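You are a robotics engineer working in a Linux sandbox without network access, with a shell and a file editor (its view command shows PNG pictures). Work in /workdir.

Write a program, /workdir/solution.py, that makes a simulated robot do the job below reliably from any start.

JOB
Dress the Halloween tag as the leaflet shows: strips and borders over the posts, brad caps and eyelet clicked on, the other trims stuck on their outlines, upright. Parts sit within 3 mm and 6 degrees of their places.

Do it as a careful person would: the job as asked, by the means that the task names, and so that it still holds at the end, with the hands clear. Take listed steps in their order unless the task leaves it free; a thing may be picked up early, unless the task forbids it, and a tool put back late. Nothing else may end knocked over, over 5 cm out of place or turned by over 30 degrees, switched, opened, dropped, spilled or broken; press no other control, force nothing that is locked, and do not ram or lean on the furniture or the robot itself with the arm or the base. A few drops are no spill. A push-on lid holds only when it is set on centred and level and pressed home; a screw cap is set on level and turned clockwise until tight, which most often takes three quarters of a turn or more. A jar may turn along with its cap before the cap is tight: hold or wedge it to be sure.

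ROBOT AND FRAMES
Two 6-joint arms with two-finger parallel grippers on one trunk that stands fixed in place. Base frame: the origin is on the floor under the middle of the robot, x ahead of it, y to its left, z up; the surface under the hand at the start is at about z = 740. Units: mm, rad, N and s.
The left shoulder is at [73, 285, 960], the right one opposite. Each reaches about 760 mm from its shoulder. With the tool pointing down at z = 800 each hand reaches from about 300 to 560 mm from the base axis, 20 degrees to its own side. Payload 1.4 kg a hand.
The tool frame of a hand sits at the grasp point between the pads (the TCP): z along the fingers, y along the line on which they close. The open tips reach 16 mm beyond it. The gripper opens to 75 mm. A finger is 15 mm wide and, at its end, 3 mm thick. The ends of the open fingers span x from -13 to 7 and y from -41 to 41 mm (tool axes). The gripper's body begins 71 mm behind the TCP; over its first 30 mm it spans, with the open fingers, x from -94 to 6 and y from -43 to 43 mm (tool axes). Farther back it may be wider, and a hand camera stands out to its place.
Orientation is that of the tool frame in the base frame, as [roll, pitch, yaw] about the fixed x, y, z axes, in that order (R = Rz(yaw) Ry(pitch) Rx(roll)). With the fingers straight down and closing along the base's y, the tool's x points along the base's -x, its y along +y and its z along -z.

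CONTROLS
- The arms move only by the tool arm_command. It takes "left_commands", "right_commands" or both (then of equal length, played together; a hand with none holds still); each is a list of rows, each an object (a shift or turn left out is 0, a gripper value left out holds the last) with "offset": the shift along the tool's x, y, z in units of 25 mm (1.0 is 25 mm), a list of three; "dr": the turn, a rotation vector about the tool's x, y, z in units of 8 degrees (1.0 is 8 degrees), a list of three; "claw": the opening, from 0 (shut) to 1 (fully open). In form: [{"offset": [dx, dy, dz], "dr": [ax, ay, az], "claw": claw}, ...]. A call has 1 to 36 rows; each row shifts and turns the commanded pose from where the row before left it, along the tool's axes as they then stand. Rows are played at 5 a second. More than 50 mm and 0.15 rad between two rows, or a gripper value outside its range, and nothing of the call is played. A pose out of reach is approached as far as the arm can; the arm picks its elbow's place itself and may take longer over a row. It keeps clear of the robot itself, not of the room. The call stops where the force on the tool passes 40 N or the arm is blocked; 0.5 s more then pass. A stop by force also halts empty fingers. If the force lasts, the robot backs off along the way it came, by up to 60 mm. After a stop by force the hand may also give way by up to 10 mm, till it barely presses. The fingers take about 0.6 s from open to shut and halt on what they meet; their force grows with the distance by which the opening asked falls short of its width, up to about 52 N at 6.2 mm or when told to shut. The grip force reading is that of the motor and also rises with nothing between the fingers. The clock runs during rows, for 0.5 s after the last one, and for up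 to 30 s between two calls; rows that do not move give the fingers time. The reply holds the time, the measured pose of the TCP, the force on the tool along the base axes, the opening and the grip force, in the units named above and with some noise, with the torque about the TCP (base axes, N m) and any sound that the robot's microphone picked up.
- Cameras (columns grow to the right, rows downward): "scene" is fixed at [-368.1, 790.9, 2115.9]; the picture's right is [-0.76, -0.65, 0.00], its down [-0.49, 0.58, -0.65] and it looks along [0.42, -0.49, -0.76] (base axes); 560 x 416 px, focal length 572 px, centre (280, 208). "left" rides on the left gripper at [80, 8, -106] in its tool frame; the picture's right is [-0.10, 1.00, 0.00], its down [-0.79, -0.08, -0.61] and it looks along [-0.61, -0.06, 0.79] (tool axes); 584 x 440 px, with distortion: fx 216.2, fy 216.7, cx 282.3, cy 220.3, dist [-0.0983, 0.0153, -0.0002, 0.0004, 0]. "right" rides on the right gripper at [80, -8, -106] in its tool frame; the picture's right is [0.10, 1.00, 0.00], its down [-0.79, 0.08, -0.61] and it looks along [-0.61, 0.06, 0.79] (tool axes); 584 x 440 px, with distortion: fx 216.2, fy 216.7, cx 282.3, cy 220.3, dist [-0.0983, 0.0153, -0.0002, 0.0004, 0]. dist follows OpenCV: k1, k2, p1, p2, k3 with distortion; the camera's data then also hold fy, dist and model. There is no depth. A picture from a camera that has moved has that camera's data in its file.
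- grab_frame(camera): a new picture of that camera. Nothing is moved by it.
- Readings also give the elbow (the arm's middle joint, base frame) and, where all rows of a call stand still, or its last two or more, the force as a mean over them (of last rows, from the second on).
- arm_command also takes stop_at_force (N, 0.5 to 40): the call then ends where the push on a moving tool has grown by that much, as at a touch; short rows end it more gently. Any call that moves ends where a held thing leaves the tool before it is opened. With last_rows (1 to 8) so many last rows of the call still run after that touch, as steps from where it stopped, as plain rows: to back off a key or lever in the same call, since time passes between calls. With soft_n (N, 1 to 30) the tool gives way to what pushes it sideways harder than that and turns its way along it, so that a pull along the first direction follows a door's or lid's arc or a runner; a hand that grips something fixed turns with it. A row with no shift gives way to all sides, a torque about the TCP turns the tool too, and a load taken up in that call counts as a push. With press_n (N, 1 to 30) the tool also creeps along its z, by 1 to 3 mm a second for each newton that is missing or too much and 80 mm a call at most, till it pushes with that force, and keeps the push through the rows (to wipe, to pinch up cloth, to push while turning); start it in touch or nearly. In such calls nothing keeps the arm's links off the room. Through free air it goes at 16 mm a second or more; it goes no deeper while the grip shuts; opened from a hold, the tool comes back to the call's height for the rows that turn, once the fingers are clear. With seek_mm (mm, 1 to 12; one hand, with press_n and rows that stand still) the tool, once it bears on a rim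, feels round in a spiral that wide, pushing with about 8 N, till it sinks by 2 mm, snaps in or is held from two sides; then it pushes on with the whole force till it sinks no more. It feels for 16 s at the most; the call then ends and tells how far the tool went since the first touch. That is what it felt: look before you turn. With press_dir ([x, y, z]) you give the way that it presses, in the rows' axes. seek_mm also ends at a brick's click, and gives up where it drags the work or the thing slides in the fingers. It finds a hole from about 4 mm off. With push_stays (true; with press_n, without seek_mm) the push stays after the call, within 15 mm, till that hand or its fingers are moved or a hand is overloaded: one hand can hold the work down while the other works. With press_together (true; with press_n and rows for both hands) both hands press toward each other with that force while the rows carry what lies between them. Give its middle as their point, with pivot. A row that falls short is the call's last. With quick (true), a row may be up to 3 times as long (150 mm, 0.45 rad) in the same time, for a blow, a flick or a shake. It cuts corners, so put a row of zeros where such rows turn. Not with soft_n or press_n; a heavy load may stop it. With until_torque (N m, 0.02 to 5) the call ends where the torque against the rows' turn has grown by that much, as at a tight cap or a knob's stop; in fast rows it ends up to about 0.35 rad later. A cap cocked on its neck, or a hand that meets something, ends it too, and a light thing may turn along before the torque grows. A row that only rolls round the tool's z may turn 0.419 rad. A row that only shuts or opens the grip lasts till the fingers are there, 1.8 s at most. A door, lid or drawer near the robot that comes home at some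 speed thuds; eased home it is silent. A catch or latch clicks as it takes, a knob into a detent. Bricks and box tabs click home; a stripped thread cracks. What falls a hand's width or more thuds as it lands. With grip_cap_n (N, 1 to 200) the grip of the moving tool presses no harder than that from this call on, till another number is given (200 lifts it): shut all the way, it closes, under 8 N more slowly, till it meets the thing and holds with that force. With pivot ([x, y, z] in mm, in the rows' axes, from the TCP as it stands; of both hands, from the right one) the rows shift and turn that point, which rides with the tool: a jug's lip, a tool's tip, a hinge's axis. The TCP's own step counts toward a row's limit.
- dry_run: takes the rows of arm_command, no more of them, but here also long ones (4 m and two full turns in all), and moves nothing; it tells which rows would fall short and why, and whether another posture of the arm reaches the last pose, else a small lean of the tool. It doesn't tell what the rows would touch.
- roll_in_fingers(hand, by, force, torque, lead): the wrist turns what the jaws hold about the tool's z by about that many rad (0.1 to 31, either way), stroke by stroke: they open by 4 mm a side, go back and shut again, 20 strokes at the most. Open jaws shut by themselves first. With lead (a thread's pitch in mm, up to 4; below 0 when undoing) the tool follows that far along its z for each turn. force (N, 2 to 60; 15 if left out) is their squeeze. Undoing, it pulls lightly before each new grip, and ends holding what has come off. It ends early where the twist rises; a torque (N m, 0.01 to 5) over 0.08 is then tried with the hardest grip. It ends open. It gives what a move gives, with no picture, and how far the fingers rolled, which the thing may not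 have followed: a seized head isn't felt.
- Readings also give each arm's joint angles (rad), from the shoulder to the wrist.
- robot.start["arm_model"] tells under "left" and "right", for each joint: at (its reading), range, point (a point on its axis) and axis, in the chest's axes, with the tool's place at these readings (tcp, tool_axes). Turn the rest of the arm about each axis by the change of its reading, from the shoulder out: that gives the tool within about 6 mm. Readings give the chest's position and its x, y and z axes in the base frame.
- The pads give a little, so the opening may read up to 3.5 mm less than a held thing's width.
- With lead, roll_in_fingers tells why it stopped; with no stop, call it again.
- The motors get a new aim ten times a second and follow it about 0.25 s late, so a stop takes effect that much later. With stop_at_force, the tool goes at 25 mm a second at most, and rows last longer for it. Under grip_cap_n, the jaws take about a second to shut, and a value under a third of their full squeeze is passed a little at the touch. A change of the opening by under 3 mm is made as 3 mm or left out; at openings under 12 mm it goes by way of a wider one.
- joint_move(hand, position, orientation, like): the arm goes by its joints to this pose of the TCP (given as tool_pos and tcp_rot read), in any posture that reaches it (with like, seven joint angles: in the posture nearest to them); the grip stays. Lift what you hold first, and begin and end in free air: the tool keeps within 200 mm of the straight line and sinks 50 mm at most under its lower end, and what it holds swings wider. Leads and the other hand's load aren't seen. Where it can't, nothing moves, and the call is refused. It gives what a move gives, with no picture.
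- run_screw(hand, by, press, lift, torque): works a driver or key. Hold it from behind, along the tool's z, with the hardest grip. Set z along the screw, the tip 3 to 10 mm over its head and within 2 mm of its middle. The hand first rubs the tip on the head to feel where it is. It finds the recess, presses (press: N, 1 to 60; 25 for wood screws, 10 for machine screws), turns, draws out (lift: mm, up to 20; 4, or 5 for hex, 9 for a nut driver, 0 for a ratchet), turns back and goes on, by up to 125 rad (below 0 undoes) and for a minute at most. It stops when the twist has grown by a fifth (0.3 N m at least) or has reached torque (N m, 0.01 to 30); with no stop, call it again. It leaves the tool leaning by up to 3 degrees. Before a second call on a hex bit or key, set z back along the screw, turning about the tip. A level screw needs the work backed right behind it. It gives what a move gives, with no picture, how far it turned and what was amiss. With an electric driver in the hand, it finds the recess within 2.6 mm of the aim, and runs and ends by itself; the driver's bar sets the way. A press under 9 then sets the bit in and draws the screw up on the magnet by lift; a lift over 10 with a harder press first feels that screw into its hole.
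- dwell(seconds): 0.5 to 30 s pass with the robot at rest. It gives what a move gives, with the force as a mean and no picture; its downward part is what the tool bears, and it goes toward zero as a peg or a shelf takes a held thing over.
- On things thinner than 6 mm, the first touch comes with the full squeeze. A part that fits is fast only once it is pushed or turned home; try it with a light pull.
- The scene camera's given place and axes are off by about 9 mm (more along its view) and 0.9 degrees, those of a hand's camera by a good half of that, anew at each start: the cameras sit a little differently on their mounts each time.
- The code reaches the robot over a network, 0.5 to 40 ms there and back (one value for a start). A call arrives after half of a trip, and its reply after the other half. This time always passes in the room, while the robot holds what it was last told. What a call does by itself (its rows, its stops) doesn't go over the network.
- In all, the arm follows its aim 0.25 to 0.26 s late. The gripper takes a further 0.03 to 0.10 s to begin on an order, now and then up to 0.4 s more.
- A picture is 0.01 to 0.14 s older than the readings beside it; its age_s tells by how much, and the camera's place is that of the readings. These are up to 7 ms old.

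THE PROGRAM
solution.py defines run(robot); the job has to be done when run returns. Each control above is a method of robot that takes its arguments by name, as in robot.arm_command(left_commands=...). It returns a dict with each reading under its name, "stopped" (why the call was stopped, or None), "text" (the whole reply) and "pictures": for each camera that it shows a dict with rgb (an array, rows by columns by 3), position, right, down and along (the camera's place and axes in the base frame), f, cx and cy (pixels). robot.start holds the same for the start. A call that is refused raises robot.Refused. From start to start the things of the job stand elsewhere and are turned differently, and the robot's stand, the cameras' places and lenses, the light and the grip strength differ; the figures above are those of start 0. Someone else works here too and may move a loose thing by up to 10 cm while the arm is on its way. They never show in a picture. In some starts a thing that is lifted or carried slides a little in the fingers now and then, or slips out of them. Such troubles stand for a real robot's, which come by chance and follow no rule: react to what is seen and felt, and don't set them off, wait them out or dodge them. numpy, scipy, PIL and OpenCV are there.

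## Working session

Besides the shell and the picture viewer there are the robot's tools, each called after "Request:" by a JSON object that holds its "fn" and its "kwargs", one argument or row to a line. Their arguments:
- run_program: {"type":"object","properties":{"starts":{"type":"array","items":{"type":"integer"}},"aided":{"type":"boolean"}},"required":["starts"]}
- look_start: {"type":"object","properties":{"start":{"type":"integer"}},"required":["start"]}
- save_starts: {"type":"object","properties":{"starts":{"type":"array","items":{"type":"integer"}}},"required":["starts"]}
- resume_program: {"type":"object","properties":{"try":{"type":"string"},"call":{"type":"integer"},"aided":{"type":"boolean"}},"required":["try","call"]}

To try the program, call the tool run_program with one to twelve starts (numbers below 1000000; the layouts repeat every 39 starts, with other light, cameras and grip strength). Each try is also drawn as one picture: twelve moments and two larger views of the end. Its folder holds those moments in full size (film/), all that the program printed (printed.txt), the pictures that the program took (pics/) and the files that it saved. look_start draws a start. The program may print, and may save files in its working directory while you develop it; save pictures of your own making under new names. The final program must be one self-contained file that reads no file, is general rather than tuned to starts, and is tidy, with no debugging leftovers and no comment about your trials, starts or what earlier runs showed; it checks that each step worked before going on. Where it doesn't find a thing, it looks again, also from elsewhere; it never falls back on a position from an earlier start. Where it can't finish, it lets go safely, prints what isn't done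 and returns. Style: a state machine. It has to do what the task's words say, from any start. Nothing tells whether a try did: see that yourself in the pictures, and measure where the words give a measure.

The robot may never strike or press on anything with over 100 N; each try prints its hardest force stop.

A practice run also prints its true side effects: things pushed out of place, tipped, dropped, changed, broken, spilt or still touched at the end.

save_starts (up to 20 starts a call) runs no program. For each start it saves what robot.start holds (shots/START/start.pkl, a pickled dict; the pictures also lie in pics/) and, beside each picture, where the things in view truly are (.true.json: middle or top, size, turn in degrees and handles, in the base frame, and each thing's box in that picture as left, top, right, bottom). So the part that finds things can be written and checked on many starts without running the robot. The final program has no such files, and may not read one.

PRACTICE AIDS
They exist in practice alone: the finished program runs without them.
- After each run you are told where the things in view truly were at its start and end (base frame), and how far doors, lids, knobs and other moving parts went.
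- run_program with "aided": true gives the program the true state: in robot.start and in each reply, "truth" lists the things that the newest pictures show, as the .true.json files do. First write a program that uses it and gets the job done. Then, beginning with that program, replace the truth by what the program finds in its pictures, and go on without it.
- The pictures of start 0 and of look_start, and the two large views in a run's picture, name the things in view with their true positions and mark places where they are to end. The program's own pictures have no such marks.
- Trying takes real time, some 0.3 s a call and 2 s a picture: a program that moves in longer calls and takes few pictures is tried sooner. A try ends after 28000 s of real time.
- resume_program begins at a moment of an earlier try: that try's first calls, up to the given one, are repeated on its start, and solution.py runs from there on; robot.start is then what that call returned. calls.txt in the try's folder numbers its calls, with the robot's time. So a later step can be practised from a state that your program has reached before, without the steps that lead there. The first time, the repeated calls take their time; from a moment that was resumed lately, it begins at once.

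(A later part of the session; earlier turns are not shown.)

```bash
cd /workdir; cat src/f_bench.py src/e_room.py; nproc; free -g
```

```text
# ---------------------------------------------------------------- what lies where

STANDS = [(STRIP, 0, 105), (STRIP, 0, -105), (PUMPKINS, 100, 230), (BONES, 35, 230), (CAT, -40, 230), (BAT, -124, 230),
          (POISON, 95, -190), (VENOM, 95, -270)]
SIGHT, FAR_SIGHT = 240.0, 330.0     # how far a round part cannot be missed, and can still be told
PALE_FIXTURES = [corners for corners in FIXTURES if corners[:, 2].max() == STAND_Z] + [LEAFLET, FLOOR]


def tipped(degrees, heading=0.0):
    """The turn that leans a part's axis so far toward this heading."""
    return rot(EZ * heading) @ rot(EY * degrees * DEG)


def lean_of(pose):
    return math.acos(np.clip(pose[2, 2], -1, 1))


# How a round part may rest: its lean in degrees, the headings to try, whether it is propped on something,
# and the handicap of that guess.
RESTS = [(CAP, 0, 1, False, 0), (CAP, 180, 1, False, 0), (CAP, 90, 12, False, 0.08),
         (EYELET, 92, 24, False, 0), (EYELET, 120, 12, True, 0.12), (EYELET, 65, 12, True, 0.15),
         (EYELET, 0, 1, False, 0.2), (EYELET, 180, 1, False, 0.2),
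         *((kind, *rest) for kind in ROSETTES
           for rest in ((0, 1, False, 0), (25, 8, True, 0.06), (180, 1, False, 0.12), (90, 8, False, 0.12)))]


def sighted(eye, point, height):
    """Where the line of sight through a point has this height."""
    return eye + (point - eye) * (eye[2] - height) / (eye[2] - point[2])


def levels_along(ground, eye, point, above):
    """The levels on which a thing may lie whose middle, so far above them, is on this line of sight."""
    def near(level):
        return set(np.round(ground.height(sighted(eye, point, level + above)[:2] + ring(3, 4))).tolist())

    met = {level for level in set.union(*map(near, (TABLE_Z, BOARD_Z, STAND_Z))) if level < 15}
    return [level for level in met if level in near(level)] or sorted(met)[:1]


def settled(ground, eye, kind, pose):
    """A propped part, slid along the line of sight to where it just touches the ground."""
    steps = np.arange(-12.0, 12.5)
    shifts = steps[:, None] * unit(pose[:3, 3] - eye)
    gaps = ground.over(carry(pose, kind.filling) + shifts[:, None])
    return shifted(pose, shifts[np.argmin(abs(gaps) + 0.15 * abs(steps))])


def is_propped(pose):
    return 4 < (lean_of(pose) / DEG) % 90 < 86


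def level_spread(pose, mm, degrees, yaw=0.0):
    """Covariance of a pose in its own axes, from its scatter along and about level axes with this yaw."""
    own = np.kron(np.eye(2), pose[:3, :3].T @ rot(EZ * yaw))
    return own @ spread(mm, degrees) @ own.T


def resting_doubt(pose, sideways, propped, yaw=15.0):
    """Covariance of a thing that lies level or else is propped on something."""
    height, lean = (3.0, 20.0) if propped else (0.3, 0.5)
    return level_spread(pose, (sideways, sideways, height), (lean, lean, yaw))


@dataclass(eq=False)
class Item:
    """One part of the kit, where it was last seen."""
    kind: Kind
    pose: np.ndarray
    distance: float = math.inf                      # from how far
    placed: bool = False
    failed: list = field(default_factory=list)      # the poses of the tool from which it could not be taken

    @property
    def middle(self):
        return carry(self.pose, self.kind.middle)

    def corners(self):
        return [carry(self.pose, body.corners) for body in self.kind.bodies]

    def off_sight(self, eye, point):
        """How far it lies beside the line of sight through a point."""
        return norm(np.cross(self.middle - eye, unit(point - eye)))


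class Bench:
    """The parts that have been found, kept up to date from each picture."""

    def __init__(self):
        self.items = []

    def loose(self, kind):
        return [item for item in self.items if item.kind is kind and not item.placed]

    def bodies(self, but=None):
        return FIXTURES + [corners for item in self.items if item is not but for corners in item.corners()]

    def blockers(self, but=None):
        return [(body, item.pose) for item in self.items if item is not but for body in item.kind.bodies]

    def ground(self, but=None):
        """The heights of what may bear a loose part."""
        flats = [corners for item in self.items if item is not but and not item.kind.round for corners in item.corners()]
        return Relief([corners for corners in FIXTURES if corners[:, 2].max() < POST_HEIGHT] + flats)

    def identify(self, view, ground, hue, point):
        """The round part that best explains a patch of this hue, or None."""
        eye, guesses, results = view.pose[:3, 3], [], []
        pale = PALE_FIXTURES + [corners for item in self.items if not item.kind.round for corners in item.corners()]
        for level in levels_along(ground, eye, point, 7):
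            portrait = Portrait(view, sighted(eye, point, level + 7), hue, pale)
            for kind, lean, count, propped, handicap in RESTS:
                if kind.hue == hue and portrait.share_seen > 0.85:
                    turns = [tipped(lean, 2 * math.pi * k / count) for k in range(count)]
                    share, middle, turn = max(((*portrait.match(kind, turn), turn) for turn in turns), key=first)
                    middle = sighted(eye, middle, level + ((kind.middle - kind.corners) @ turn[2]).max())
                    guesses.append((share - handicap, kind, frame(middle - turn @ kind.middle, turn), propped))
        for merit, kind, guess, propped in guesses:
            if merit > max(0.4, max(map(first, guesses)) - 0.15):
                fit = view.fit(kind.shape, guess, resting_doubt(guess, 2.0, propped), view.reach(guess, 2.0))
                if fit.score > 0.3 and merit + 0.5 * fit.score > 0.85:
                    pose = settled(ground, eye, kind, fit.pose) if propped else fit.pose
                    results.append((merit + 0.5 * fit.score, Item(kind, pose, norm(pose[:3, 3] - eye))))
        return max(results, key=first)[1] if results else None

    def notice(self, view):
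        """Take in the round parts that a picture shows anew or from nearer, and forget those that are gone."""
        eye, ground = view.pose[:3, 3], self.ground()
        known = {hue: [corners for item in self.items if item.kind.hue == hue and (item.placed or not item.kind.round)
                       for corners in item.corners()] + [LEAFLET, FLOOR] + POST_BODIES * (hue == GOLD_HUE) for hue in HUES}
        view.heed([])
        patches = view.patches(known)
        for item in [item for item in self.items if item.kind.round and not item.placed]:
            distance = norm(item.middle - eye)
            if distance < min(SIGHT, 1.2 * item.distance) and self.in_view(view, item):
                if not any(hue == item.kind.hue and item.off_sight(eye, point) < 12 for hue, point in patches):
                    self.items.remove(item)
        for hue, point in patches:
            same = [item for item in self.items if item.kind.round and item.kind.hue == hue and item.off_sight(eye, point) < 12]
            old = min(same, key=lambda item: item.off_sight(eye, point), default=None)
            if old is None and norm(point - eye) < FAR_SIGHT or old and norm(old.middle - eye) < 0.85 * old.distance:
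                view.heed(self.blockers(but=old))
                new = self.identify(view, ground, hue, point)
                if new:
                    self.enter(new, old)

    def enter(self, new, old=None):
        """Note a sighting; it stands for any loose part that was thought to be in that spot."""
        twins = [item for item in self.items if item.kind.round and norm(item.middle - new.middle) < 11]
        old = old or next(iter(twins), None)
        if old is None:
            self.items.append(new)
        elif not old.placed:
            old.kind, old.pose, old.distance = new.kind, new.pose, new.distance
            self.items = [item for item in self.items if item is old or item.placed or item not in twins]

    def in_view(self, view, item):
        view.heed(self.blockers(but=item))
        return view.sees(item.middle + at_height(ring(8, 6), 3), 2.0).all()

    def fit(self, view, item, cov, slack):
        """Fit a part that is within the slack of where it is thought to be; a small one's size tells nothing of its distance."""
        view.heed(self.blockers(but=item))
        fit = view.best_fit(item.kind.shape, item.pose, cov, view.reach(item.pose, slack))
        if item.kind.radius < 25:
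            sight, turn = unit(carry(fit.pose, item.kind.middle) - view.pose[:3, 3]), item.pose[:3, :3]
            weight = turn @ np.linalg.solve(cov[:3, :3], sight @ turn)
            fit.pose = shifted(fit.pose, sight * (weight @ (item.pose - fit.pose)[:3, 3]) / (weight @ sight))
        return fit

    def seek(self, view, item, centre):
        """The pose of a flat part that lies anyhow around this point, or None."""
        kind, eye, ground, results = item.kind, view.pose[:3, 3], self.ground(but=item), []
        view.heed(self.blockers(but=item))
        step = min(3.0 / kind.radius, 0.15)
        count = int(math.pi / step / (2 if kind in TWO_FACED else 1))
        guesses = [(item.pose, is_propped(item.pose))]
        for found in view.scan(kind.shape, centre, 115, -1.0, yaw_of(item.pose) + np.arange(-count, count + 1) * step):
            for level, propped in ((STAND_Z, False), (0, False), (BOARD_Z, False), (TABLE_Z, False), (-1, True)):
                top = sighted(eye, found[:3, 3] + EZ * kind.height, level + kind.height)
                guesses.append((flat(*top[:2], level, yaw_of(found)), propped))
        for guess, propped in guesses:
            if abs(ground.over(carry(guess, kind.filling))) < (12 if propped else 1.6):
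                fit = view.fit(kind.shape, guess, resting_doubt(guess, 3.0, propped, 4.0), view.reach(guess, 3.0))
                if fit.sure:
                    pose = settled(ground, eye, kind, fit.pose) if propped else fit.pose
                    results.append((fit.count * fit.score * (0.8 if propped else 1.0), pose))
        return max(results, key=first)[1] if results else None

    def confirm(self, view, item):
        """Find a part anew in a picture that was aimed at it; tell whether it is there."""
        item.distance = math.inf
        self.notice(view)
        if not item.kind.round:
            pose = self.seek(view, item, item.pose[:3, 3])
            item.pose = item.pose if pose is None else pose
            return pose is not None
        return item in self.items and item.distance < math.inf


# ---------------------------------------------------------------- keeping clear

def blocks(half_x, half_y, top, *centres):
    return [prism(box(-half_x, half_x, -half_y, half_y) + centre, BOARD_Z, top) for centre in pairs(*centres)]


# What is built onto the board: the tag with its posts and its nest, and the stands that the parts come on.
POST_BODIES = [prism(ring(2.5, 8, post), 0, POST_HEIGHT) for post in POSTS]
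FIXTURES = [prism(BOARD, TABLE_Z, BOARD_Z), prism(TAG_OUTLINE, BOARD_Z, 0), *POST_BODIES,
            *blocks(11, 3, 0, 65, 63, 65, -63, -82, 63, -82, -63), *blocks(3, 10, 0, 123, 24, 123, -24, -123, 24, -123, -24),
            *blocks(5, 5, STAND_Z, 60, 105, 60, -105, -60, 105, -60, -105), *blocks(6, 6, STAND_Z, 35, 200, 35, 260),
            *blocks(10.5, 6, STAND_Z, 100, 200, 100, 260), *blocks(21, 32, STAND_Z, -40, 230),
            *blocks(3, 11, STAND_Z, -124, 230), *blocks(9, 12, STAND_Z, 95, -190, 95, -270),
            *blocks(9, 9, STAND_Z, 20, -170, 20, -230, 20, -290), *blocks(10, 10, STAND_Z, -60, -230)]
LEAFLET_FOOT, LEAFLET_LEAN, LEAFLET_TOP, LEAFLET_HALF_WIDTH = 164, 25 * DEG, 262, 215
LEAFLET = pairs(0, -13, 128, 262, 200, -13).repeat(2, 0)
LEAFLET = np.c_[LEAFLET[:, 0] + LEAFLET_FOOT, [LEAFLET_HALF_WIDTH, -LEAFLET_HALF_WIDTH] * 3, LEAFLET[:, 1]]
FLOOR = at_height(box(-600, TABLE_FRONT, -700, 700), TABLE_Z)
CLOTH = prism(pairs(150, -470, 170, -420, 210, -397, 258, -352, 330, -400, 330, -560, 165, -550), TABLE_Z, 40)
WALL = prism(box(-520, 360, -700, -610), TABLE_Z, 1000)
SHELF_CORNER = (146, 0, 890)        # the upper front edge of the robot's own shoulder plate, in the base frame
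BODY_ROOM = 4.0


def skin(rings, pitch):
    """Points round a body that is given as rectangles: z, x range, y range."""
    return np.concatenate([edge(box(*cut[1:]), cut[0], LIGHT, pitch)[:, :3] for cut in rings] +
                          [at_height(box(*cut[1:]), cut[0]) for cut in rings])


def finger_rings(*levels):
    return [[np.interp(-z, -FINGER_CUTS[:, 0], column) for column in FINGER_CUTS.T] for z in levels]


FINGER_SKIN = np.r_[skin(finger_rings(TIP, 12, 9, 6, 3, 0), 3.5), skin(finger_rings(-4, -8, -13, -18, -24, -32), 7)]
BODY_SKIN = np.r_[skin([(-43, -92, 8, -36, 36), (-64, -94, 11, -45, 45), (-125, -94, 11, -45, 45), (-190, -94, 11, -45, 45)], 18),
                  skin([(z, 66, 102, -24, 24) for z in (-97, -138)], 10)]


@functools.lru_cache(256)
def finger_points(gap):
    return np.r_[FINGER_SKIN + EY * gap / 2, (FINGER_SKIN + EY * gap / 2) * (1, -1, 1)]


class Relief:
    """The heights of all that a hand must keep off, as maps with cells of 1 mm."""

    CORNER, CELLS = np.array([-520, -700]), (880, 1400)

    def __init__(self, bodies, base=None):
        heights = np.full(self.CELLS, TABLE_Z, np.float32)
        self.highest = max(corners[:, 2].max() for corners in bodies)
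        for corners in sorted([*bodies, CLOTH, WALL], key=lambda corners: corners[:, 2].max()):
            outline = np.round((corners[:, :2] - self.CORNER)[:, ::-1] * 8).astype(np.int32)
            cv2.fillConvexPoly(heights, cv2.convexHull(outline), float(corners[:, 2].max()), shift=3)
        x, y = (np.arange(count) + low for count, low in zip(self.CELLS, self.CORNER))
        slope = np.minimum((x[x > LEAFLET_FOOT] - LEAFLET_FOOT) / math.tan(LEAFLET_LEAN) + TABLE_Z + 10, LEAFLET_TOP)
        heights[np.ix_(x > LEAFLET_FOOT, abs(y) < LEAFLET_HALF_WIDTH)] = slope[:, None]
        if base is not None:
            shelf = carry(base, SHELF_CORNER)
            heights[x < shelf[0]] = np.maximum(heights[x < shelf[0]], shelf[2])
        self.maps = {0: heights}

    def height(self, points, margin=0):
        """The ground under points, taking in what stands up to the margin aside."""
        if margin not in self.maps:
            self.maps[margin] = cv2.dilate(self.maps[0], cv2.getStructuringElement(cv2.MORPH_ELLIPSE, (2 * margin + 1,) * 2))
        cells = np.clip(np.round(np.asarray(points)[..., :2] - self.CORNER).astype(int), 0, np.array(self.CELLS) - 1)
        return self.maps[margin][cells[..., 0], cells[..., 1]]

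    def over(self, points, margin=0):
        return (points[..., 2] - self.height(points, margin)).min(-1)

    def room(self, tool, gap, margin=1):
        """How far the hand could sink from this pose before it touches."""
        return min(self.over(carry(tool, finger_points(round(gap))), margin), self.over(carry(tool, BODY_SKIN), 5) - BODY_ROOM)


def raised(tool, points, level):
    """The tool lifted until none of these points that ride with it is under the level."""
    return shifted(tool, EZ * max(0.0, level - carry(tool, points)[:, 2].min()))


def reachable(arm, pose, step, most, margin=0.0):
    """The poses in reach, of those that lie step by step from this one toward the arm's handiest spot."""
    toward = unit((carry(arm.base(), (350, -220 * arm.sign, 0)) - pose[:3, 3]) * (1, 1, 0))
    poses = (shifted(pose, toward * by) for by in range(0, most, step))
    return (pose for pose in poses if arm.joints_for(pose, margin) is not None)


def route(arm, relief, start, goal, gap, load=NO_POINTS):
    """Joint angles that lead from one pose over everything to another, or None."""
    points = np.r_[finger_points(round(gap))[::3], BODY_SKIN, load]
    level = relief.highest + 12

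    def leg(a, b):
        ends = arm.joints_for(a), arm.joints_for(b)
        if ends[0] is None or ends[1] is None:
            return None
        count = int(max(norm(b[:3, 3] - a[:3, 3]) / 28, abs(ends[1] - ends[0]).max() / 0.085, norm(rotvec(inv(a) @ b)) / 0.085)) + 2
        goals = []
        for time in np.arange(1, count + 1) / count:
            share = time - math.sin(2 * math.pi * time) / (4 * math.pi)
            swung = arm.pose_at(ends[0] + (ends[1] - ends[0]) * share)
            straight = frame(a[:3, 3] + (b[:3, 3] - a[:3, 3]) * share, swung[:3, :3])
            for pose in (raised(straight, points, level), raised(swung, points, level)):
                q = arm.joints_for(pose)
                if q is not None and relief.over(carry(pose, points), 5) > 3:
                    break
            else:
                return None
            goals.append(q)
        return goals

    up, down = (next(reachable(arm, raised(end, points, level), 5, 60), None) for end in (start, goal))
    if up is None or down is None:
        return None
    hubs = [arm.base() @ frame((x, -arm.sign * y, z), tool_turn(arm.sign * yaw * DEG, 10 * DEG))
            for x, y, z, yaw in ((360, 230, 850, 15), (330, 300, 940, 0), (340, 100, 900, 35))]
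    for stops in ([], *([hub] for hub in hubs), *([shifted(up, EZ * 70), hub, shifted(down, EZ * 70)] for hub in hubs)):
        stops = [up, *stops, down]
        legs = [leg(a, b) for a, b in zip(stops, stops[1:])]
        if None not in legs:
            rise = [arm.joints_for(blend(start, up, share)) for share in (0.1, 0.25, 0.5, 0.8, 1, 1)]
            fall = [arm.joints_for(blend(down, goal, share)) for share in (0.4, 0.75, 1)]
            goals = rise * int(up[2, 3] > start[2, 3] + 4) + sum(legs, []) + fall * int(down[2, 3] > goal[2, 3] + 1)
            return [q for q in goals if q is not None]
    return None
2
               total        used        free      shared  buff/cache   available
Mem:               3           0           3           0           0           3
Swap:              0           0           0
```

```bash
cd /workdir; grep -E "^\[|fault|!!" runs/040_start390/trace.txt | cut -c1-150 | sed -n 1,200p | grep -vE "CHOOSE|CARRY|WAKE|SEARCH" | head -120
```

```text
[37 t44 r65 c5] APPROACH cat picture left at [-40.  230.   19.3] -90/0/0 gap 68 cost 5.3 to GLUE [33.  0.  0.]
[42 t57 r79 c6] GRIP 
[54 t73 r104 c6] LAY goal [33.  0.  0.] -90/0/0 open 62
[62 t81 r115 c6] RELEASE 
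     fault cat picture 0.31 TRUE-est [-0.4 -0.7 -0.7] yaw -90 tilt 0
[65 t84 r120 c6] PRESS 
     fault cat picture 0.33 TRUE-est [-0.4 -0.8 -0.8] yaw -90 tilt 0
[72 t95 r138 c6] CHECK 
     fault cat picture 0.34 TRUE-est [-0.2 -0.7 -0.8] yaw -90 tilt 0
[73 t95 r140 c7] APPROACH bat left at [-124.   230.    20.6] -90/8/0 gap 26 cost 3.0 to GLUE [48.3 -9.7  5.1]
[76 t101 r148 c7] GRIP 
[88 t117 r173 c7] LAY goal [48.3 -9.7  5.1] -90/8/0 open 23
[97 t126 r190 c7] RELEASE 
     fault bat 0.36 TRUE-est [ 0.1 -0.3 -0.6] yaw -90 tilt 0
[100 t129 r195 c8] PRESS 
     fault bat 0.32 TRUE-est [-0.1 -0.3 -0.6] yaw -90 tilt 0
[107 t139 r208 c8] CHECK 
     fault bat 0.34 TRUE-est [ 0.2 -0.3 -0.6] yaw -90 tilt 0
[108 t139 r210 c8] APPROACH poison label right at [  95.  -190.    19.9] 90/0/0 gap 44 cost 3.4 to GLUE [-20.   20.5   0. ]
[113 t151 r224 c9] GRIP 
[124 t166 r248 c9] LAY goal [-20.   20.5   0. ] 90/1/0 open 37
[131 t173 r260 c9] RELEASE 
     fault poison label 0.29 TRUE-est [-0.1 -0.4 -0.5] yaw -90 tilt 0
[134 t176 r266 c9] PRESS 
     fault poison label 0.3 TRUE-est [-0.2 -0.4 -0.5] yaw -90 tilt 0
[141 t186 r280 c9] CHECK 
     fault poison label 0.26 TRUE-est [ 0.  -0.3 -0.5] yaw -90 tilt 0
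[142 t186 r281 c9] APPROACH venom label right at [  95.  -266.    19.9] 90/0/0 gap 39 cost 2.8 to GLUE [-20.  -20.5   0. ]
[145 t190 r289 c10] GRIP 
[156 t205 r312 c10] LAY goal [-20.  -20.5   0. ] 90/1/0 open 36
[162 t211 r323 c10] RELEASE 
     fault venom label 0.82 TRUE-est [-0.1  0.3 -0.5] yaw -90 tilt 0
[164 t212 r325 c10] GRIP 
[176 t224 r346 c11] LAY goal [-20.  -20.5   0. ] 89/3/0 open 36
[184 t232 r359 c11] RELEASE 
     fault venom label 0.27 TRUE-est [ 0.3  0.1 -0.5] yaw -90 tilt 0
[187 t235 r365 c11] PRESS 
     fault venom label 0.28 TRUE-est [ 0.3  0.1 -0.5] yaw -90 tilt 0
[194 t244 r382 c11] CHECK 
     fault venom label 0.31 TRUE-est [ 0.2  0.1 -0.5] yaw -90 tilt 0
[195 t244 r383 c11] APPROACH orange rosette right at [  -7.8 -181.5   13.4] 15/0/0 gap 37 cost 1.9 to GLUE [-59.  28.   0.]
[198 t250 r390 c12] GRIP 
[209 t264 r415 c12] LAY goal [-59.  28.   0.] 30/1/0 open 34
[217 t272 r429 c12] RELEASE 
     fault orange rosette 0.32 TRUE-est [0.1 0.1 0.5] yaw -23 tilt 0
[220 t276 r434 c12] PRESS 
     fault orange rosette 0.27 TRUE-est [ 0.2 -0.   0.5] yaw -23 tilt 0
[227 t285 r446 c12] CHECK 
     fault orange rosette 0.31 TRUE-est [0.1 0.  0.5] yaw -23 tilt 0
[228 t285 r447 c12] APPROACH purple rosette right at [ -39.  -296.8   13.4] 0/0/0 gap 37 cost 2.2 to GLUE [-59.   0.   0.]
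[231 t289 r453 c13] GRIP 
[243 t306 r477 c13] LAY goal [-59.   0.   0.] 75/0/0 open 34
[250 t313 r488 c13] RELEASE 
     fault purple rosette 0.59 TRUE-est [-0.3 -0.2  0.5] yaw 15 tilt 0
[252 t314 r490 c14] GRIP 
[264 t326 r513 c14] LAY goal [-59.   0.   0.] 75/1/1 open 34
[270 t331 r521 c14] RELEASE 
     fault purple rosette 0.17 TRUE-est [ 0.4 -0.6  0.5] yaw 15 tilt 0
[273 t335 r568 c14] PRESS 
     fault purple rosette 0.14 TRUE-est [ 0.4 -0.8  0.5] yaw 15 tilt 0
[280 t344 r646 c14] CHECK 
     fault purple rosette 0.12 TRUE-est [ 0.2 -0.7  0.5] yaw 15 tilt 0
[281 t344 r647 c14] APPROACH green rosette right at [   5.2 -268.1   13.4] -30/0/0 gap 37 cost 1.9 to GLUE [-59. -28.   0.]
[284 t350 r658 c15] GRIP 
[294 t366 r697 c15] LAY goal [-59. -28.   0.] 75/0/0 open 34
[298 t371 r706 c15] RELEASE 
     fault green rosette 0.12 TRUE-est [-0.4  0.2  0.5] yaw 31 tilt 0
[301 t374 r712 c15] PRESS 
     fault green rosette 0.17 TRUE-est [-0.5  0.1  0.5] yaw 31 tilt 0
[308 t383 r735 c16] CHECK 
     fault green rosette 0.16 TRUE-est [-0.5  0.1  0.5] yaw 31 tilt 0
[309 t383 r737 c16] APPROACH eyelet right at [-130.2 -295.7   11.3] 13/0/0 gap 32 cost 11.7 to NONE [-140.  -286.     4.3]
[312 t389 r744 c17] GRIP 
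[325 t406 r775 c17] LAY goal [-140.  -286.     4.6] 90/0/0 open 29
[327 t410 r781 c17] RELEASE 
[331 t414 r788 c18] APPROACH eyelet right at [-141.6 -300.3   13.2] -90/-33/0 gap 32 cost 9.5 to CLICK [104.   0.   0.]
[335 t425 r800 c18] GRIP 
[351 t449 r837 c19] SEAT goal [104.8   0.5  -0.1] 30/46/1 open 29
[365 t463 r865 c19] CLICK 
[366 t466 r876 c19] RELEASE 
[369 t470 r885 c19] INSPECT 
     fault cat picture 0.36 TRUE-est [-0.   0.5 -0.8] yaw -90 tilt 0
     fault bat None TRUE-est [ 0.2  0.7 -0.6] yaw -90 tilt 0
     fault poison label 0.3 TRUE-est [-0.1  0.6 -0.5] yaw -90 tilt 0
     fault venom label 0.38 TRUE-est [ 0.  -0.  -0.5] yaw -90 tilt 0
     fault orange rosette 0.31 TRUE-est [ 0.1 -0.1  0.5] yaw -23 tilt 0
     fault purple rosette 0.13 TRUE-est [0.2 0.3 0.5] yaw 15 tilt 0
     fault green rosette 0.21 TRUE-est [0.3 0.  0.5] yaw 31 tilt 0
     fault cat picture 0.29 TRUE-est [-0.1  0.8 -0.8] yaw -90 tilt 0
     fault bat 0.24 TRUE-est [ 0.2  1.1 -0.6] yaw -90 tilt 0
     fault poison label 0.26 TRUE-est [-0.1  0.7 -0.5] yaw -90 tilt 0
     fault venom label 0.32 TRUE-est [ 0.2  0.  -0.5] yaw -90 tilt 0
     fault orange rosette 0.3 TRUE-est [ 0.2 -0.2  0.5] yaw -23 tilt 0
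     fault purple rosette 0.13 TRUE-est [0.2 0.3 0.5] yaw 15 tilt 0
     fault green rosette 0.17 TRUE-est [ 0.5 -0.1  0.5] yaw 31 tilt 0
[375 t478 r897 c20] FINISH 
!! The tag is dressed.
```

```bash
cd /workdir; grep -nE "^\[|fault|!!" runs/040_start406/trace.txt | cut -c1-160 | grep -vE "CHOOSE|CARRY|WAKE|SEARCH" | head -100; ls runs/040_start406
```

```text
17:[43 t54 r78 c7] APPROACH cat picture left at [-40.  230.   19.3] -90/0/0 gap 68 cost 14.5 to NONE [-140.  150.   -5.]
20:[48 t68 r93 c7] GRIP 
33:[64 t88 r122 c8] LAY goal [-140.   150.    -4.7] -135/0/0 open 70
35:[66 t92 r127 c8] RELEASE 
38:[70 t96 r135 c8] APPROACH cat picture right at [-143.1  146.9   12.8] 45/39/0 gap 68 cost 11.2 to GLUE [33.  0.  0.]
41:[76 t111 r154 c9] GRIP 
56:[98 t140 r195 c10] LAY goal [33.  0.  0.] 90/39/-1 open 62
63:[106 t148 r209 c10] RELEASE 
66:     fault cat picture 0.16 TRUE-est [ 0.4 -0.8 -0.3] yaw -90 tilt 0
67:[109 t151 r214 c10] PRESS 
70:     fault cat picture 0.18 TRUE-est [ 0.4 -0.6 -0.3] yaw -90 tilt 0
72:[116 t162 r231 c10] CHECK 
75:     fault cat picture 0.28 TRUE-est [-0.4 -0.3 -0.3] yaw -90 tilt 0
77:[119 t166 r237 c11] APPROACH bat right at [-128.  230.   21.] 0/39/0 gap 49 cost 7.4 to GLUE [ 48.9 -10.3   4.9]
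80:[122 t169 r243 c11] GRIP 
95:[135 t186 r270 c11] LAY goal [ 48.9 -10.3   4.9] 0/42/0 open 46
102:[140 t191 r279 c12] RELEASE 
105:     fault bat 0.79 TRUE-est [-1.6 -0.1 -0.2] yaw -90 tilt 0
106:[142 t192 r282 c12] GRIP 
118:[154 t203 r308 c12] LAY goal [ 48.9 -10.3   4.9] 0/44/0 open 46
125:[162 t211 r321 c12] RELEASE 
128:     fault bat 0.49 TRUE-est [-1.5  0.  -0.3] yaw -91 tilt 0
129:[165 t214 r353 c12] PRESS 
132:     fault bat 0.67 TRUE-est [-1.  -0.  -0.2] yaw -91 tilt 0
134:[172 t224 r409 c12] CHECK 
137:     fault bat 0.8 TRUE-est [-0.5  0.3  0.8] yaw -91 tilt 0
139:[175 t226 r415 c13] APPROACH poison label right at [  92.7 -190.    21.4] 0/28/0 gap 50 cost 9.5 to NONE [ -80. -180.   -5.]
142:[178 t230 r422 c13] GRIP 
156:[189 t246 r446 c14] LAY goal [ -80.  -180.    -4.7] 46/29/0 open 47
158:[191 t250 r450 c14] RELEASE 
161:[195 t254 r456 c14] APPROACH poison label right at [ -81.1 -178.9   13. ] -45/-8/0 gap 44 cost 4.6 to GLUE [-20.   20.5   0. ]
164:[198 t261 r464 c14] GRIP 
177:[211 t279 r492 c15] LAY goal [-20.   20.5   0. ] -90/-8/1 open 41
184:[216 t284 r499 c15] RELEASE 
187:     fault poison label 0.22 TRUE-est [-0.4  0.2 -0.5] yaw -90 tilt 0
188:[219 t288 r505 c15] PRESS 
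191:     fault poison label 0.23 TRUE-est [-0.4  0.3 -0.5] yaw -90 tilt 0
193:[226 t298 r520 c15] CHECK 
196:     fault poison label 0.21 TRUE-est [-0.4  0.2 -0.5] yaw -90 tilt 0
198:[227 t298 r521 c15] APPROACH venom label right at [  92.7 -270.    21.4] 0/28/0 gap 51 cost 8.3 to NONE [ -80. -180.   -5.]
201:[230 t304 r529 c16] GRIP 
215:[244 t324 r556 c16] LAY goal [ -80.  -180.    -4.7] 0/43/0 open 48
217:[246 t328 r562 c16] RELEASE 
220:[250 t332 r569 c17] APPROACH venom label right at [ -80.  -176.    12.2] -90/0/0 gap 39 cost 4.0 to GLUE [-20.  -20.5   0. ]
223:[253 t340 r578 c17] GRIP 
236:[264 t355 r606 c17] LAY goal [-20.  -20.5   0. ] -91/1/0 open 36
243:[277 t367 r632 c18] RELEASE 
246:     fault venom label 0.31 TRUE-est [-0.4 -0.2 -0.5] yaw -90 tilt 0
247:[280 t371 r717 c18] PRESS 
250:     fault venom label 0.29 TRUE-est [-0.4 -0.2 -0.5] yaw -90 tilt 0
252:[287 t380 r818 c18] CHECK 
255:     fault venom label 0.26 TRUE-est [-0.5 -0.1 -0.5] yaw -90 tilt 0
257:[288 t380 r819 c18] APPROACH orange rosette right at [  20.2 -170.1   22.7] 0/16/0 gap 37 cost 2.7 to GLUE [-59.  28.   0.]
260:[291 t386 r828 c19] GRIP 
273:[305 t404 r857 c19] LAY goal [-59.  28.   0.] 30/16/0 open 34
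280:[314 t413 r871 c19] RELEASE 
283:     fault orange rosette 0.21 TRUE-est [-0.3 -0.4  0.5] yaw -60 tilt 0
284:[317 t417 r876 c19] PRESS 
287:     fault orange rosette 0.22 TRUE-est [-0.4 -0.5  0.5] yaw -60 tilt 0
289:[324 t426 r891 c19] CHECK 
292:     fault orange rosette 0.23 TRUE-est [-0.4 -0.4  0.5] yaw -60 tilt 0
294:[325 t426 r892 c20] APPROACH purple rosette right at [  20.2 -230.2   22.8] 0/16/0 gap 37 cost 2.8 to GLUE [-59.   0.   0.]
297:[328 t430 r897 c20] GRIP 
310:[340 t447 r927 c20] LAY goal [-59.   0.   0.] 75/16/0 open 34
317:[343 t451 r934 c20] RELEASE 
320:     fault purple rosette 0.28 TRUE-est [-0.  -0.1  0.5] yaw -15 tilt 0
321:[346 t454 r939 c21] PRESS 
324:     fault purple rosette 0.19 TRUE-est [-0.  -0.4  0.5] yaw -15 tilt 0
326:[353 t464 r955 c21] CHECK 
329:     fault purple rosette 0.17 TRUE-est [ 0.  -0.4  0.5] yaw -15 tilt 0
331:[354 t464 r956 c21] APPROACH green rosette right at [  -3.5 -280.7   17.8] -10/30/0 gap 37 cost 2.3 to GLUE [-59. -28.   0.]
334:[357 t470 r963 c21] GRIP 
347:[369 t489 r992 c22] LAY goal [-59. -28.   0.] 105/-4/0 open 34
354:[378 t498 r1010 c22] RELEASE 
357:     fault green rosette 0.54 TRUE-est [0.3 0.4 0.5] yaw 94 tilt 0
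358:[380 t499 r1041 c22] GRIP 
370:[388 t507 r1077 c22] LAY goal [-59. -28.  -0.] 105/-4/0 open 34
377:[394 t513 r1086 c22] RELEASE 
calls.txt
film
film.png
moves.pkl
pics
printed.txt
solution.py
trace.txt
views.pkl
```

```bash
cd /workdir; ls runs | grep 037; grep -nE "^\[|!!|call " runs/037_start9/trace.txt | cut -c1-170 | grep -vE "CHOOSE $|WAKE|SEARCH" | head -60
```

```text
037_start1
037_start10
037_start13
037_start2
037_start21
037_start22
037_start3
037_start30
037_start37
037_start5
037_start8
037_start9
14:[37 t48 r60 c6] CHOOSE bra(-210,110,0) eye(-163,7,91) bra(-52,249,0) bra(-111,-140,0) ora(-26,-130,0) bra(-202,-194,0) bra(-174,-376,0) pur(-36,-258,0) gre(26,-293,0)
15:[37 t48 r60 c6] APPROACH strip right at [   0.2 -105.    18.5] 0/16/0 gap 28 cost 3.0 to POSTS [-12. -50.   0.]
18:[40 t54 r70 c7] GRIP 
27:[50 t66 r86 c8] CARRY 
31:[53 t70 r91 c8] SEAT goal [-12.  -50.    1.9] 0/16/0 open 21
40:[66 t84 r115 c8] RELEASE 
41:[70 t90 r122 c8] CHECK 
45:[71 t90 r123 c8] CHOOSE bra(-210,110,0) eye(-163,7,91) bra(-52,249,0) bra(-111,-140,0) ora(-27,-129,0) bra(-202,-194,0) bra(-174,-376,0) pur(-36,-258,0) gre(19,-289,0)
46:[71 t90 r123 c8] APPROACH strip left at [ -0.9 105.   18.8] 0/22/0 gap 28 cost 4.3 to POSTS [-12.  50.   0.]
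49:[76 t100 r133 c9] GRIP 
58:[88 t114 r152 c9] CARRY 
62:[91 t118 r159 c9] SEAT goal [-12.   50.    1.5] 0/22/0 open 21
85:[109 t136 r200 c10] RELEASE 
86:[113 t141 r207 c10] CHECK 
91:[114 t141 r213 c15] APPROACH bone border left at [ 32.7 265.9  15.6] -90/44/10 gap 34 cost 14.2 to POSTS [76.  0.  3.]
94:[117 t153 r227 c20] GRIP 
102:   call 130 [] stopped in row 3 (left hand): the held thing left the tool; the commanded pose is now the measured one
103:!! Setback in grip: stopped in row 3 (left hand): the held thing left the tool; the commanded pose is now the measured one
104:[130 t174 r250 c21] RECOVER 
109:!! No bone border is in reach; looking again.
113:!! No bone border is in reach; looking again.
117:!! DEV skip bone border
118:!! No pumpkin border is in reach; looking again.
121:[145 t223 r322 c50] CHOOSE bra(-210,110,0) eye(-163,7,91) bra(-51,240,0) bra(-111,-140,0) ora(-27,-129,0) bra(-202,-194,0) bra(-174,-376,0) pur(-36,-258,0) gre(19,-28
122:!! No pumpkin border is in reach; looking again.
126:!! DEV skip pumpkin border
127:[148 t229 r332 c53] APPROACH brad cap left at [-55.6 241.7  26.6] -15/39/0 gap 30 cost 5.9 to CLICK [76. 50.  6.]
130:!! The brad cap is not where it was.
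131:[151 t233 r337 c54] CHOOSE bra(-210,110,0) eye(-163,7,91) bra(-111,-140,0) ora(-27,-129,0) bra(-202,-194,0) bra(-174,-376,0) pur(-36,-258,0) gre(19,-289,0)
132:[151 t233 r337 c54] APPROACH brad cap left at [-114.8 -137.4   13.5] -45/39/0 gap 30 cost 5.9 to CLICK [76. 50.  6.]
135:[154 t239 r343 c54] GRIP 
147:[166 t253 r362 c54] CARRY 
151:[169 t257 r371 c55] SEAT goal [76. 50.  6.] -30/39/0 open 23
161:[177 t266 r386 c55] CLICK 
162:   call 178 ['heard: snap'] None
163:[178 t269 r393 c55] RELEASE 
164:[182 t274 r400 c55] CHOOSE bra(-210,110,0) eye(-163,7,91) ora(-27,-129,0) bra(-202,-194,0) bra(-174,-376,0) pur(-36,-258,0) gre(19,-289,0)
165:[182 t274 r400 c55] APPROACH brad cap right at [-204.9 -195.1    5.7] 15/34/0 gap 30 cost 5.1 to CLICK [ 76. -50.   6.]
168:[187 t284 r411 c56] GRIP 
179:[199 t299 r431 c56] CARRY 
183:[202 t306 r443 c56] SEAT goal [ 76. -50.   6.] 30/35/0 open 23
193:[213 t317 r463 c56] CLICK 
194:   call 214 ['heard: snap'] None
195:[214 t320 r470 c56] RELEASE 
196:[218 t326 r477 c56] CHOOSE bra(-210,110,0) eye(-163,7,91) ora(-27,-129,0) bra(-172,-376,0) pur(-36,-258,0) gre(19,-289,0)
197:[218 t326 r477 c56] APPROACH brad cap left at [-210.5  110.9    5.2] -30/8/0 gap 30 cost 3.0 to CLICK [-100.   50.    6.]
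200:[223 t336 r488 c57] GRIP 
210:[234 t348 r506 c57] CARRY 
215:[237 t354 r517 c57] SEAT goal [-100.   50.    6.] -105/0/0 open 23
230:[249 t366 r542 c57] CLICK 
231:   call 250 ['heard: snap'] None
232:[250 t369 r548 c57] RELEASE 
233:[254 t374 r554 c57] CHOOSE eye(-163,7,91) ora(-27,-129,0) bra(-172,-376,0) pur(-36,-258,0) gre(19,-289,0)
234:[254 t374 r555 c58] APPROACH brad cap right at [-173.  -376.8    4.3] -15/0/0 gap 30 cost 2.8 to CLICK [-100.  -50.    6.]
237:[259 t385 r567 c58] GRIP 
247:[267 t394 r581 c58] CARRY 
252:[270 t400 r589 c58] SEAT goal [-100.  -50.    6.] 30/0/0 open 23
267:[278 t408 r608 c59] CLICK 
268:   call 279 ['heard: snap'] None
269:[279 t410 r616 c59] RELEASE 
```

```bash
cd /workdir; grep -nE "^\[|!!|call " runs/037_start3/trace.txt | cut -c1-170 | grep -vE "CHOOSE $|WAKE|SEARCH" | head -70; cat src/b_kit.py | sed -n 1,216p | grep -nE "^(STRIP|BONES|PUMPKINS|CAT|BAT|POISON|VENOM|CAP|EYELET|ROSETTES|class Kind)|grips|squeeze" 
```

```text
14:[37 t50 r65 c6] CHOOSE ora(-20,-200,0) bra(-195,-308,0) eye(-186,-96,92) bra(-167,-221,0) bra(-119,-429,0) bra(-38,-396,0) pur(32,-229,17) gre(-22,-278,0)
15:[37 t50 r65 c6] APPROACH strip left at [  -0.9 -105.    18.8] 0/22/0 gap 28 cost 4.2 to POSTS [-12. -50.   0.]
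18:[42 t63 r77 c7] GRIP 
27:[57 t80 r97 c7] CARRY 
31:[60 t83 r103 c7] SEAT goal [-12.  -50.    1.5] 0/22/0 open 21
40:[69 t93 r121 c8] RELEASE 
41:[73 t99 r127 c8] CHECK 
46:[74 t99 r128 c8] APPROACH strip left at [  1.1 105.   18. ] 0/8/0 gap 28 cost 2.4 to POSTS [-12.  50.   0.]
49:[78 t103 r133 c8] GRIP 
58:[88 t115 r150 c9] CARRY 
62:[91 t118 r156 c9] SEAT goal [-12.   50.    1.7] 0/8/0 open 21
71:[103 t132 r181 c9] RELEASE 
72:[107 t137 r186 c9] CHECK 
77:[108 t137 r189 c10] APPROACH bone border left at [ 33.5 230.   15.6] 90/0/-7 gap 34 cost 6.9 to POSTS [76.  0.  3.]
80:[111 t144 r196 c11] GRIP 
89:[119 t155 r210 c11] CARRY 
94:[122 t160 r217 c11] SEAT goal [76.  -0.   6.4] 90/0/-15 open 27
108:[136 t174 r243 c12] RELEASE 
109:[140 t180 r253 c12] CHECK 
114:[141 t180 r255 c14] APPROACH pumpkin border left at [ 96.9 238.5  14.9] -90/0/13 gap 35 cost 11.1 to POSTS [-100.    0.    3.]
118:!! No pumpkin border is in reach; looking again.
122:[149 t209 r294 c23] APPROACH pumpkin border left at [ 98.  241.   15.1] -89/0/13 gap 35 cost 11.0 to POSTS [-100.    0.    3.]
125:[152 t218 r304 c24] GRIP 
131:   call 160 [] stopped in row 3 (left hand): the held thing left the tool; the commanded pose is now the measured one
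132:!! Setback in grip: stopped in row 3 (left hand): the held thing left the tool; the commanded pose is now the measured one
133:[160 t229 r317 c24] RECOVER 
135:[163 t232 r323 c26] APPROACH pumpkin border left at [ 98.5 239.5  15.1] -90/0/14 gap 35 cost 12.9 to POSTS [-100.    0.    3.]
139:!! DEV skip pumpkin border
140:[166 t238 r333 c31] APPROACH brad cap left at [-168.6 -219.8   13.8] -60/28/0 gap 30 cost 4.1 to CLICK [76. 50.  6.]
143:[169 t249 r345 c31] GRIP 
152:[180 t262 r361 c31] CARRY 
156:[183 t267 r370 c32] SEAT goal [76. 50.  6.] -15/27/0 open 23
166:[191 t276 r385 c32] CLICK 
167:   call 192 ['heard: snap'] None
168:[192 t279 r392 c32] RELEASE 
169:[196 t285 r404 c32] CHOOSE ora(-20,-200,0) bra(-195,-307,0) eye(-186,-96,92) bra(-119,-429,0) bra(-38,-396,0) pur(32,-229,17) gre(-22,-278,0)
170:[196 t285 r404 c32] APPROACH brad cap right at [ -44.  -396.3    4.7] 0/48/0 gap 30 cost 9.5 to CLICK [ 76. -50.   6.]
173:[201 t294 r414 c32] GRIP 
185:[219 t316 r440 c33] CARRY 
190:[223 t324 r452 c33] SEAT goal [ 76. -50.   6.] 30/48/0 open 23
241:[275 t373 r558 c34] CLICK 
242:   call 278 [] stopped in row 10 (right hand): the arm was blocked (hand on something outside); the commanded pose is now the measured one
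243:!! Setback in click: stopped in row 10 (right hand): the arm was blocked (hand on something outside); the commanded pose is now the measured one
244:[278 t383 r591 c34] RECOVER 
248:[281 t386 r598 c35] CARRY 
252:[284 t392 r607 c35] LAY goal [-100.  -100.    -4.7] 30/33/1 open 23
253:[286 t396 r612 c35] RELEASE 
255:[291 t401 r619 c35] CHOOSE ora(-20,-200,0) bra(-195,-307,0) eye(-180,-100,92) bra(-119,-429,0) bra(-105,-101,0) pur(32,-229,17) gre(-12,-277,0)
256:[291 t401 r619 c36] APPROACH brad cap left at [-107.4  -99.6   13.6] -45/34/0 gap 30 cost 5.2 to CLICK [ 76. -50.   6.]
259:[296 t413 r631 c36] GRIP 
268:[308 t426 r649 c36] CARRY 
272:[311 t432 r657 c36] SEAT goal [ 76. -50.   6.] -30/34/0 open 23
282:[320 t441 r675 c37] CLICK 
283:   call 321 ['heard: snap'] None
284:[321 t444 r682 c37] RELEASE 
285:[325 t450 r688 c37] CHOOSE ora(-20,-200,0) bra(-195,-307,0) eye(-180,-100,92) bra(-119,-429,0) pur(32,-229,17) gre(-12,-277,0)
286:[325 t450 r688 c37] APPROACH brad cap left at [-197.2 -306.7    5.9] -15/28/0 gap 30 cost 4.6 to CLICK [-100.   50.    6.]
289:[328 t455 r693 c37] GRIP 
298:[338 t466 r710 c37] CARRY 
302:[341 t472 r719 c38] SEAT goal [-100.   50.    6.] -15/29/0 open 23
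311:[354 t485 r743 c38] CLICK 
312:   call 355 ['heard: snap'] None
313:[355 t488 r749 c38] RELEASE 
314:[359 t493 r754 c38] CHOOSE ora(-20,-200,0) eye(-180,-100,92) bra(-119,-429,0) pur(32,-229,17) gre(-12,-277,0)
315:[359 t493 r754 c38] APPROACH brad cap right at [-120.7 -429.6    6. ] 0/22/0 gap 30 cost 3.9 to CLICK [-100.  -50.    6.]
318:[364 t501 r763 c39] GRIP 
327:[373 t512 r778 c39] CARRY 
331:[376 t518 r789 c39] SEAT goal [-100.  -50.    6.] 45/22/0 open 23
343:[389 t532 r815 c39] CLICK 
344:   call 390 ['heard: snap'] None
57:class Kind:
63:    grips: list = field(default_factory=list)       # x, y, heading of the closing line (degrees), width
68:    squeeze: float = 15.0                           # N
75:        self.round = not self.grips
156:def label_kind(name, face, tint, grips, hue=None):
158:    return Kind(name, Shape([edge(face, 7, tint, 1.5)], contrast=0.25), outline, 7, grips, hue)
170:    return Kind("brad cap", shape, ring(8), 12, hue=GOLD_HUE, bodies=[body], wall=(0, 9), tips=2.5, squeeze=30)
177:    return Kind("eyelet", Shape(solids=solids), ring(9), 8, hue=GOLD_HUE, bodies=bodies, tips=0.8, squeeze=25,
181:STRIP, BONES, PUMPKINS, CAT, BAT = strip_kind(), bone_kind(), pumpkin_kind(), cat_kind(), bat_kind()
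182:POISON = label_kind("poison label", PLAQUE, LIGHT, [(0, 0, 0, 30), (0, 0, 90, 36)])
183:VENOM = label_kind("venom label", BOTTLE, np.array([0, 1.0, 0]), [(0, 4, 0, 25), (0, 0, 90, 37)], GREEN_HUE)
184:ROSETTES = [rosette_kind("orange rosette", ORANGE, ORANGE_HUE), rosette_kind("purple rosette", PURPLE, PURPLE_HUE),
186:CAP, EYELET = cap_kind(), eyelet_kind()
```

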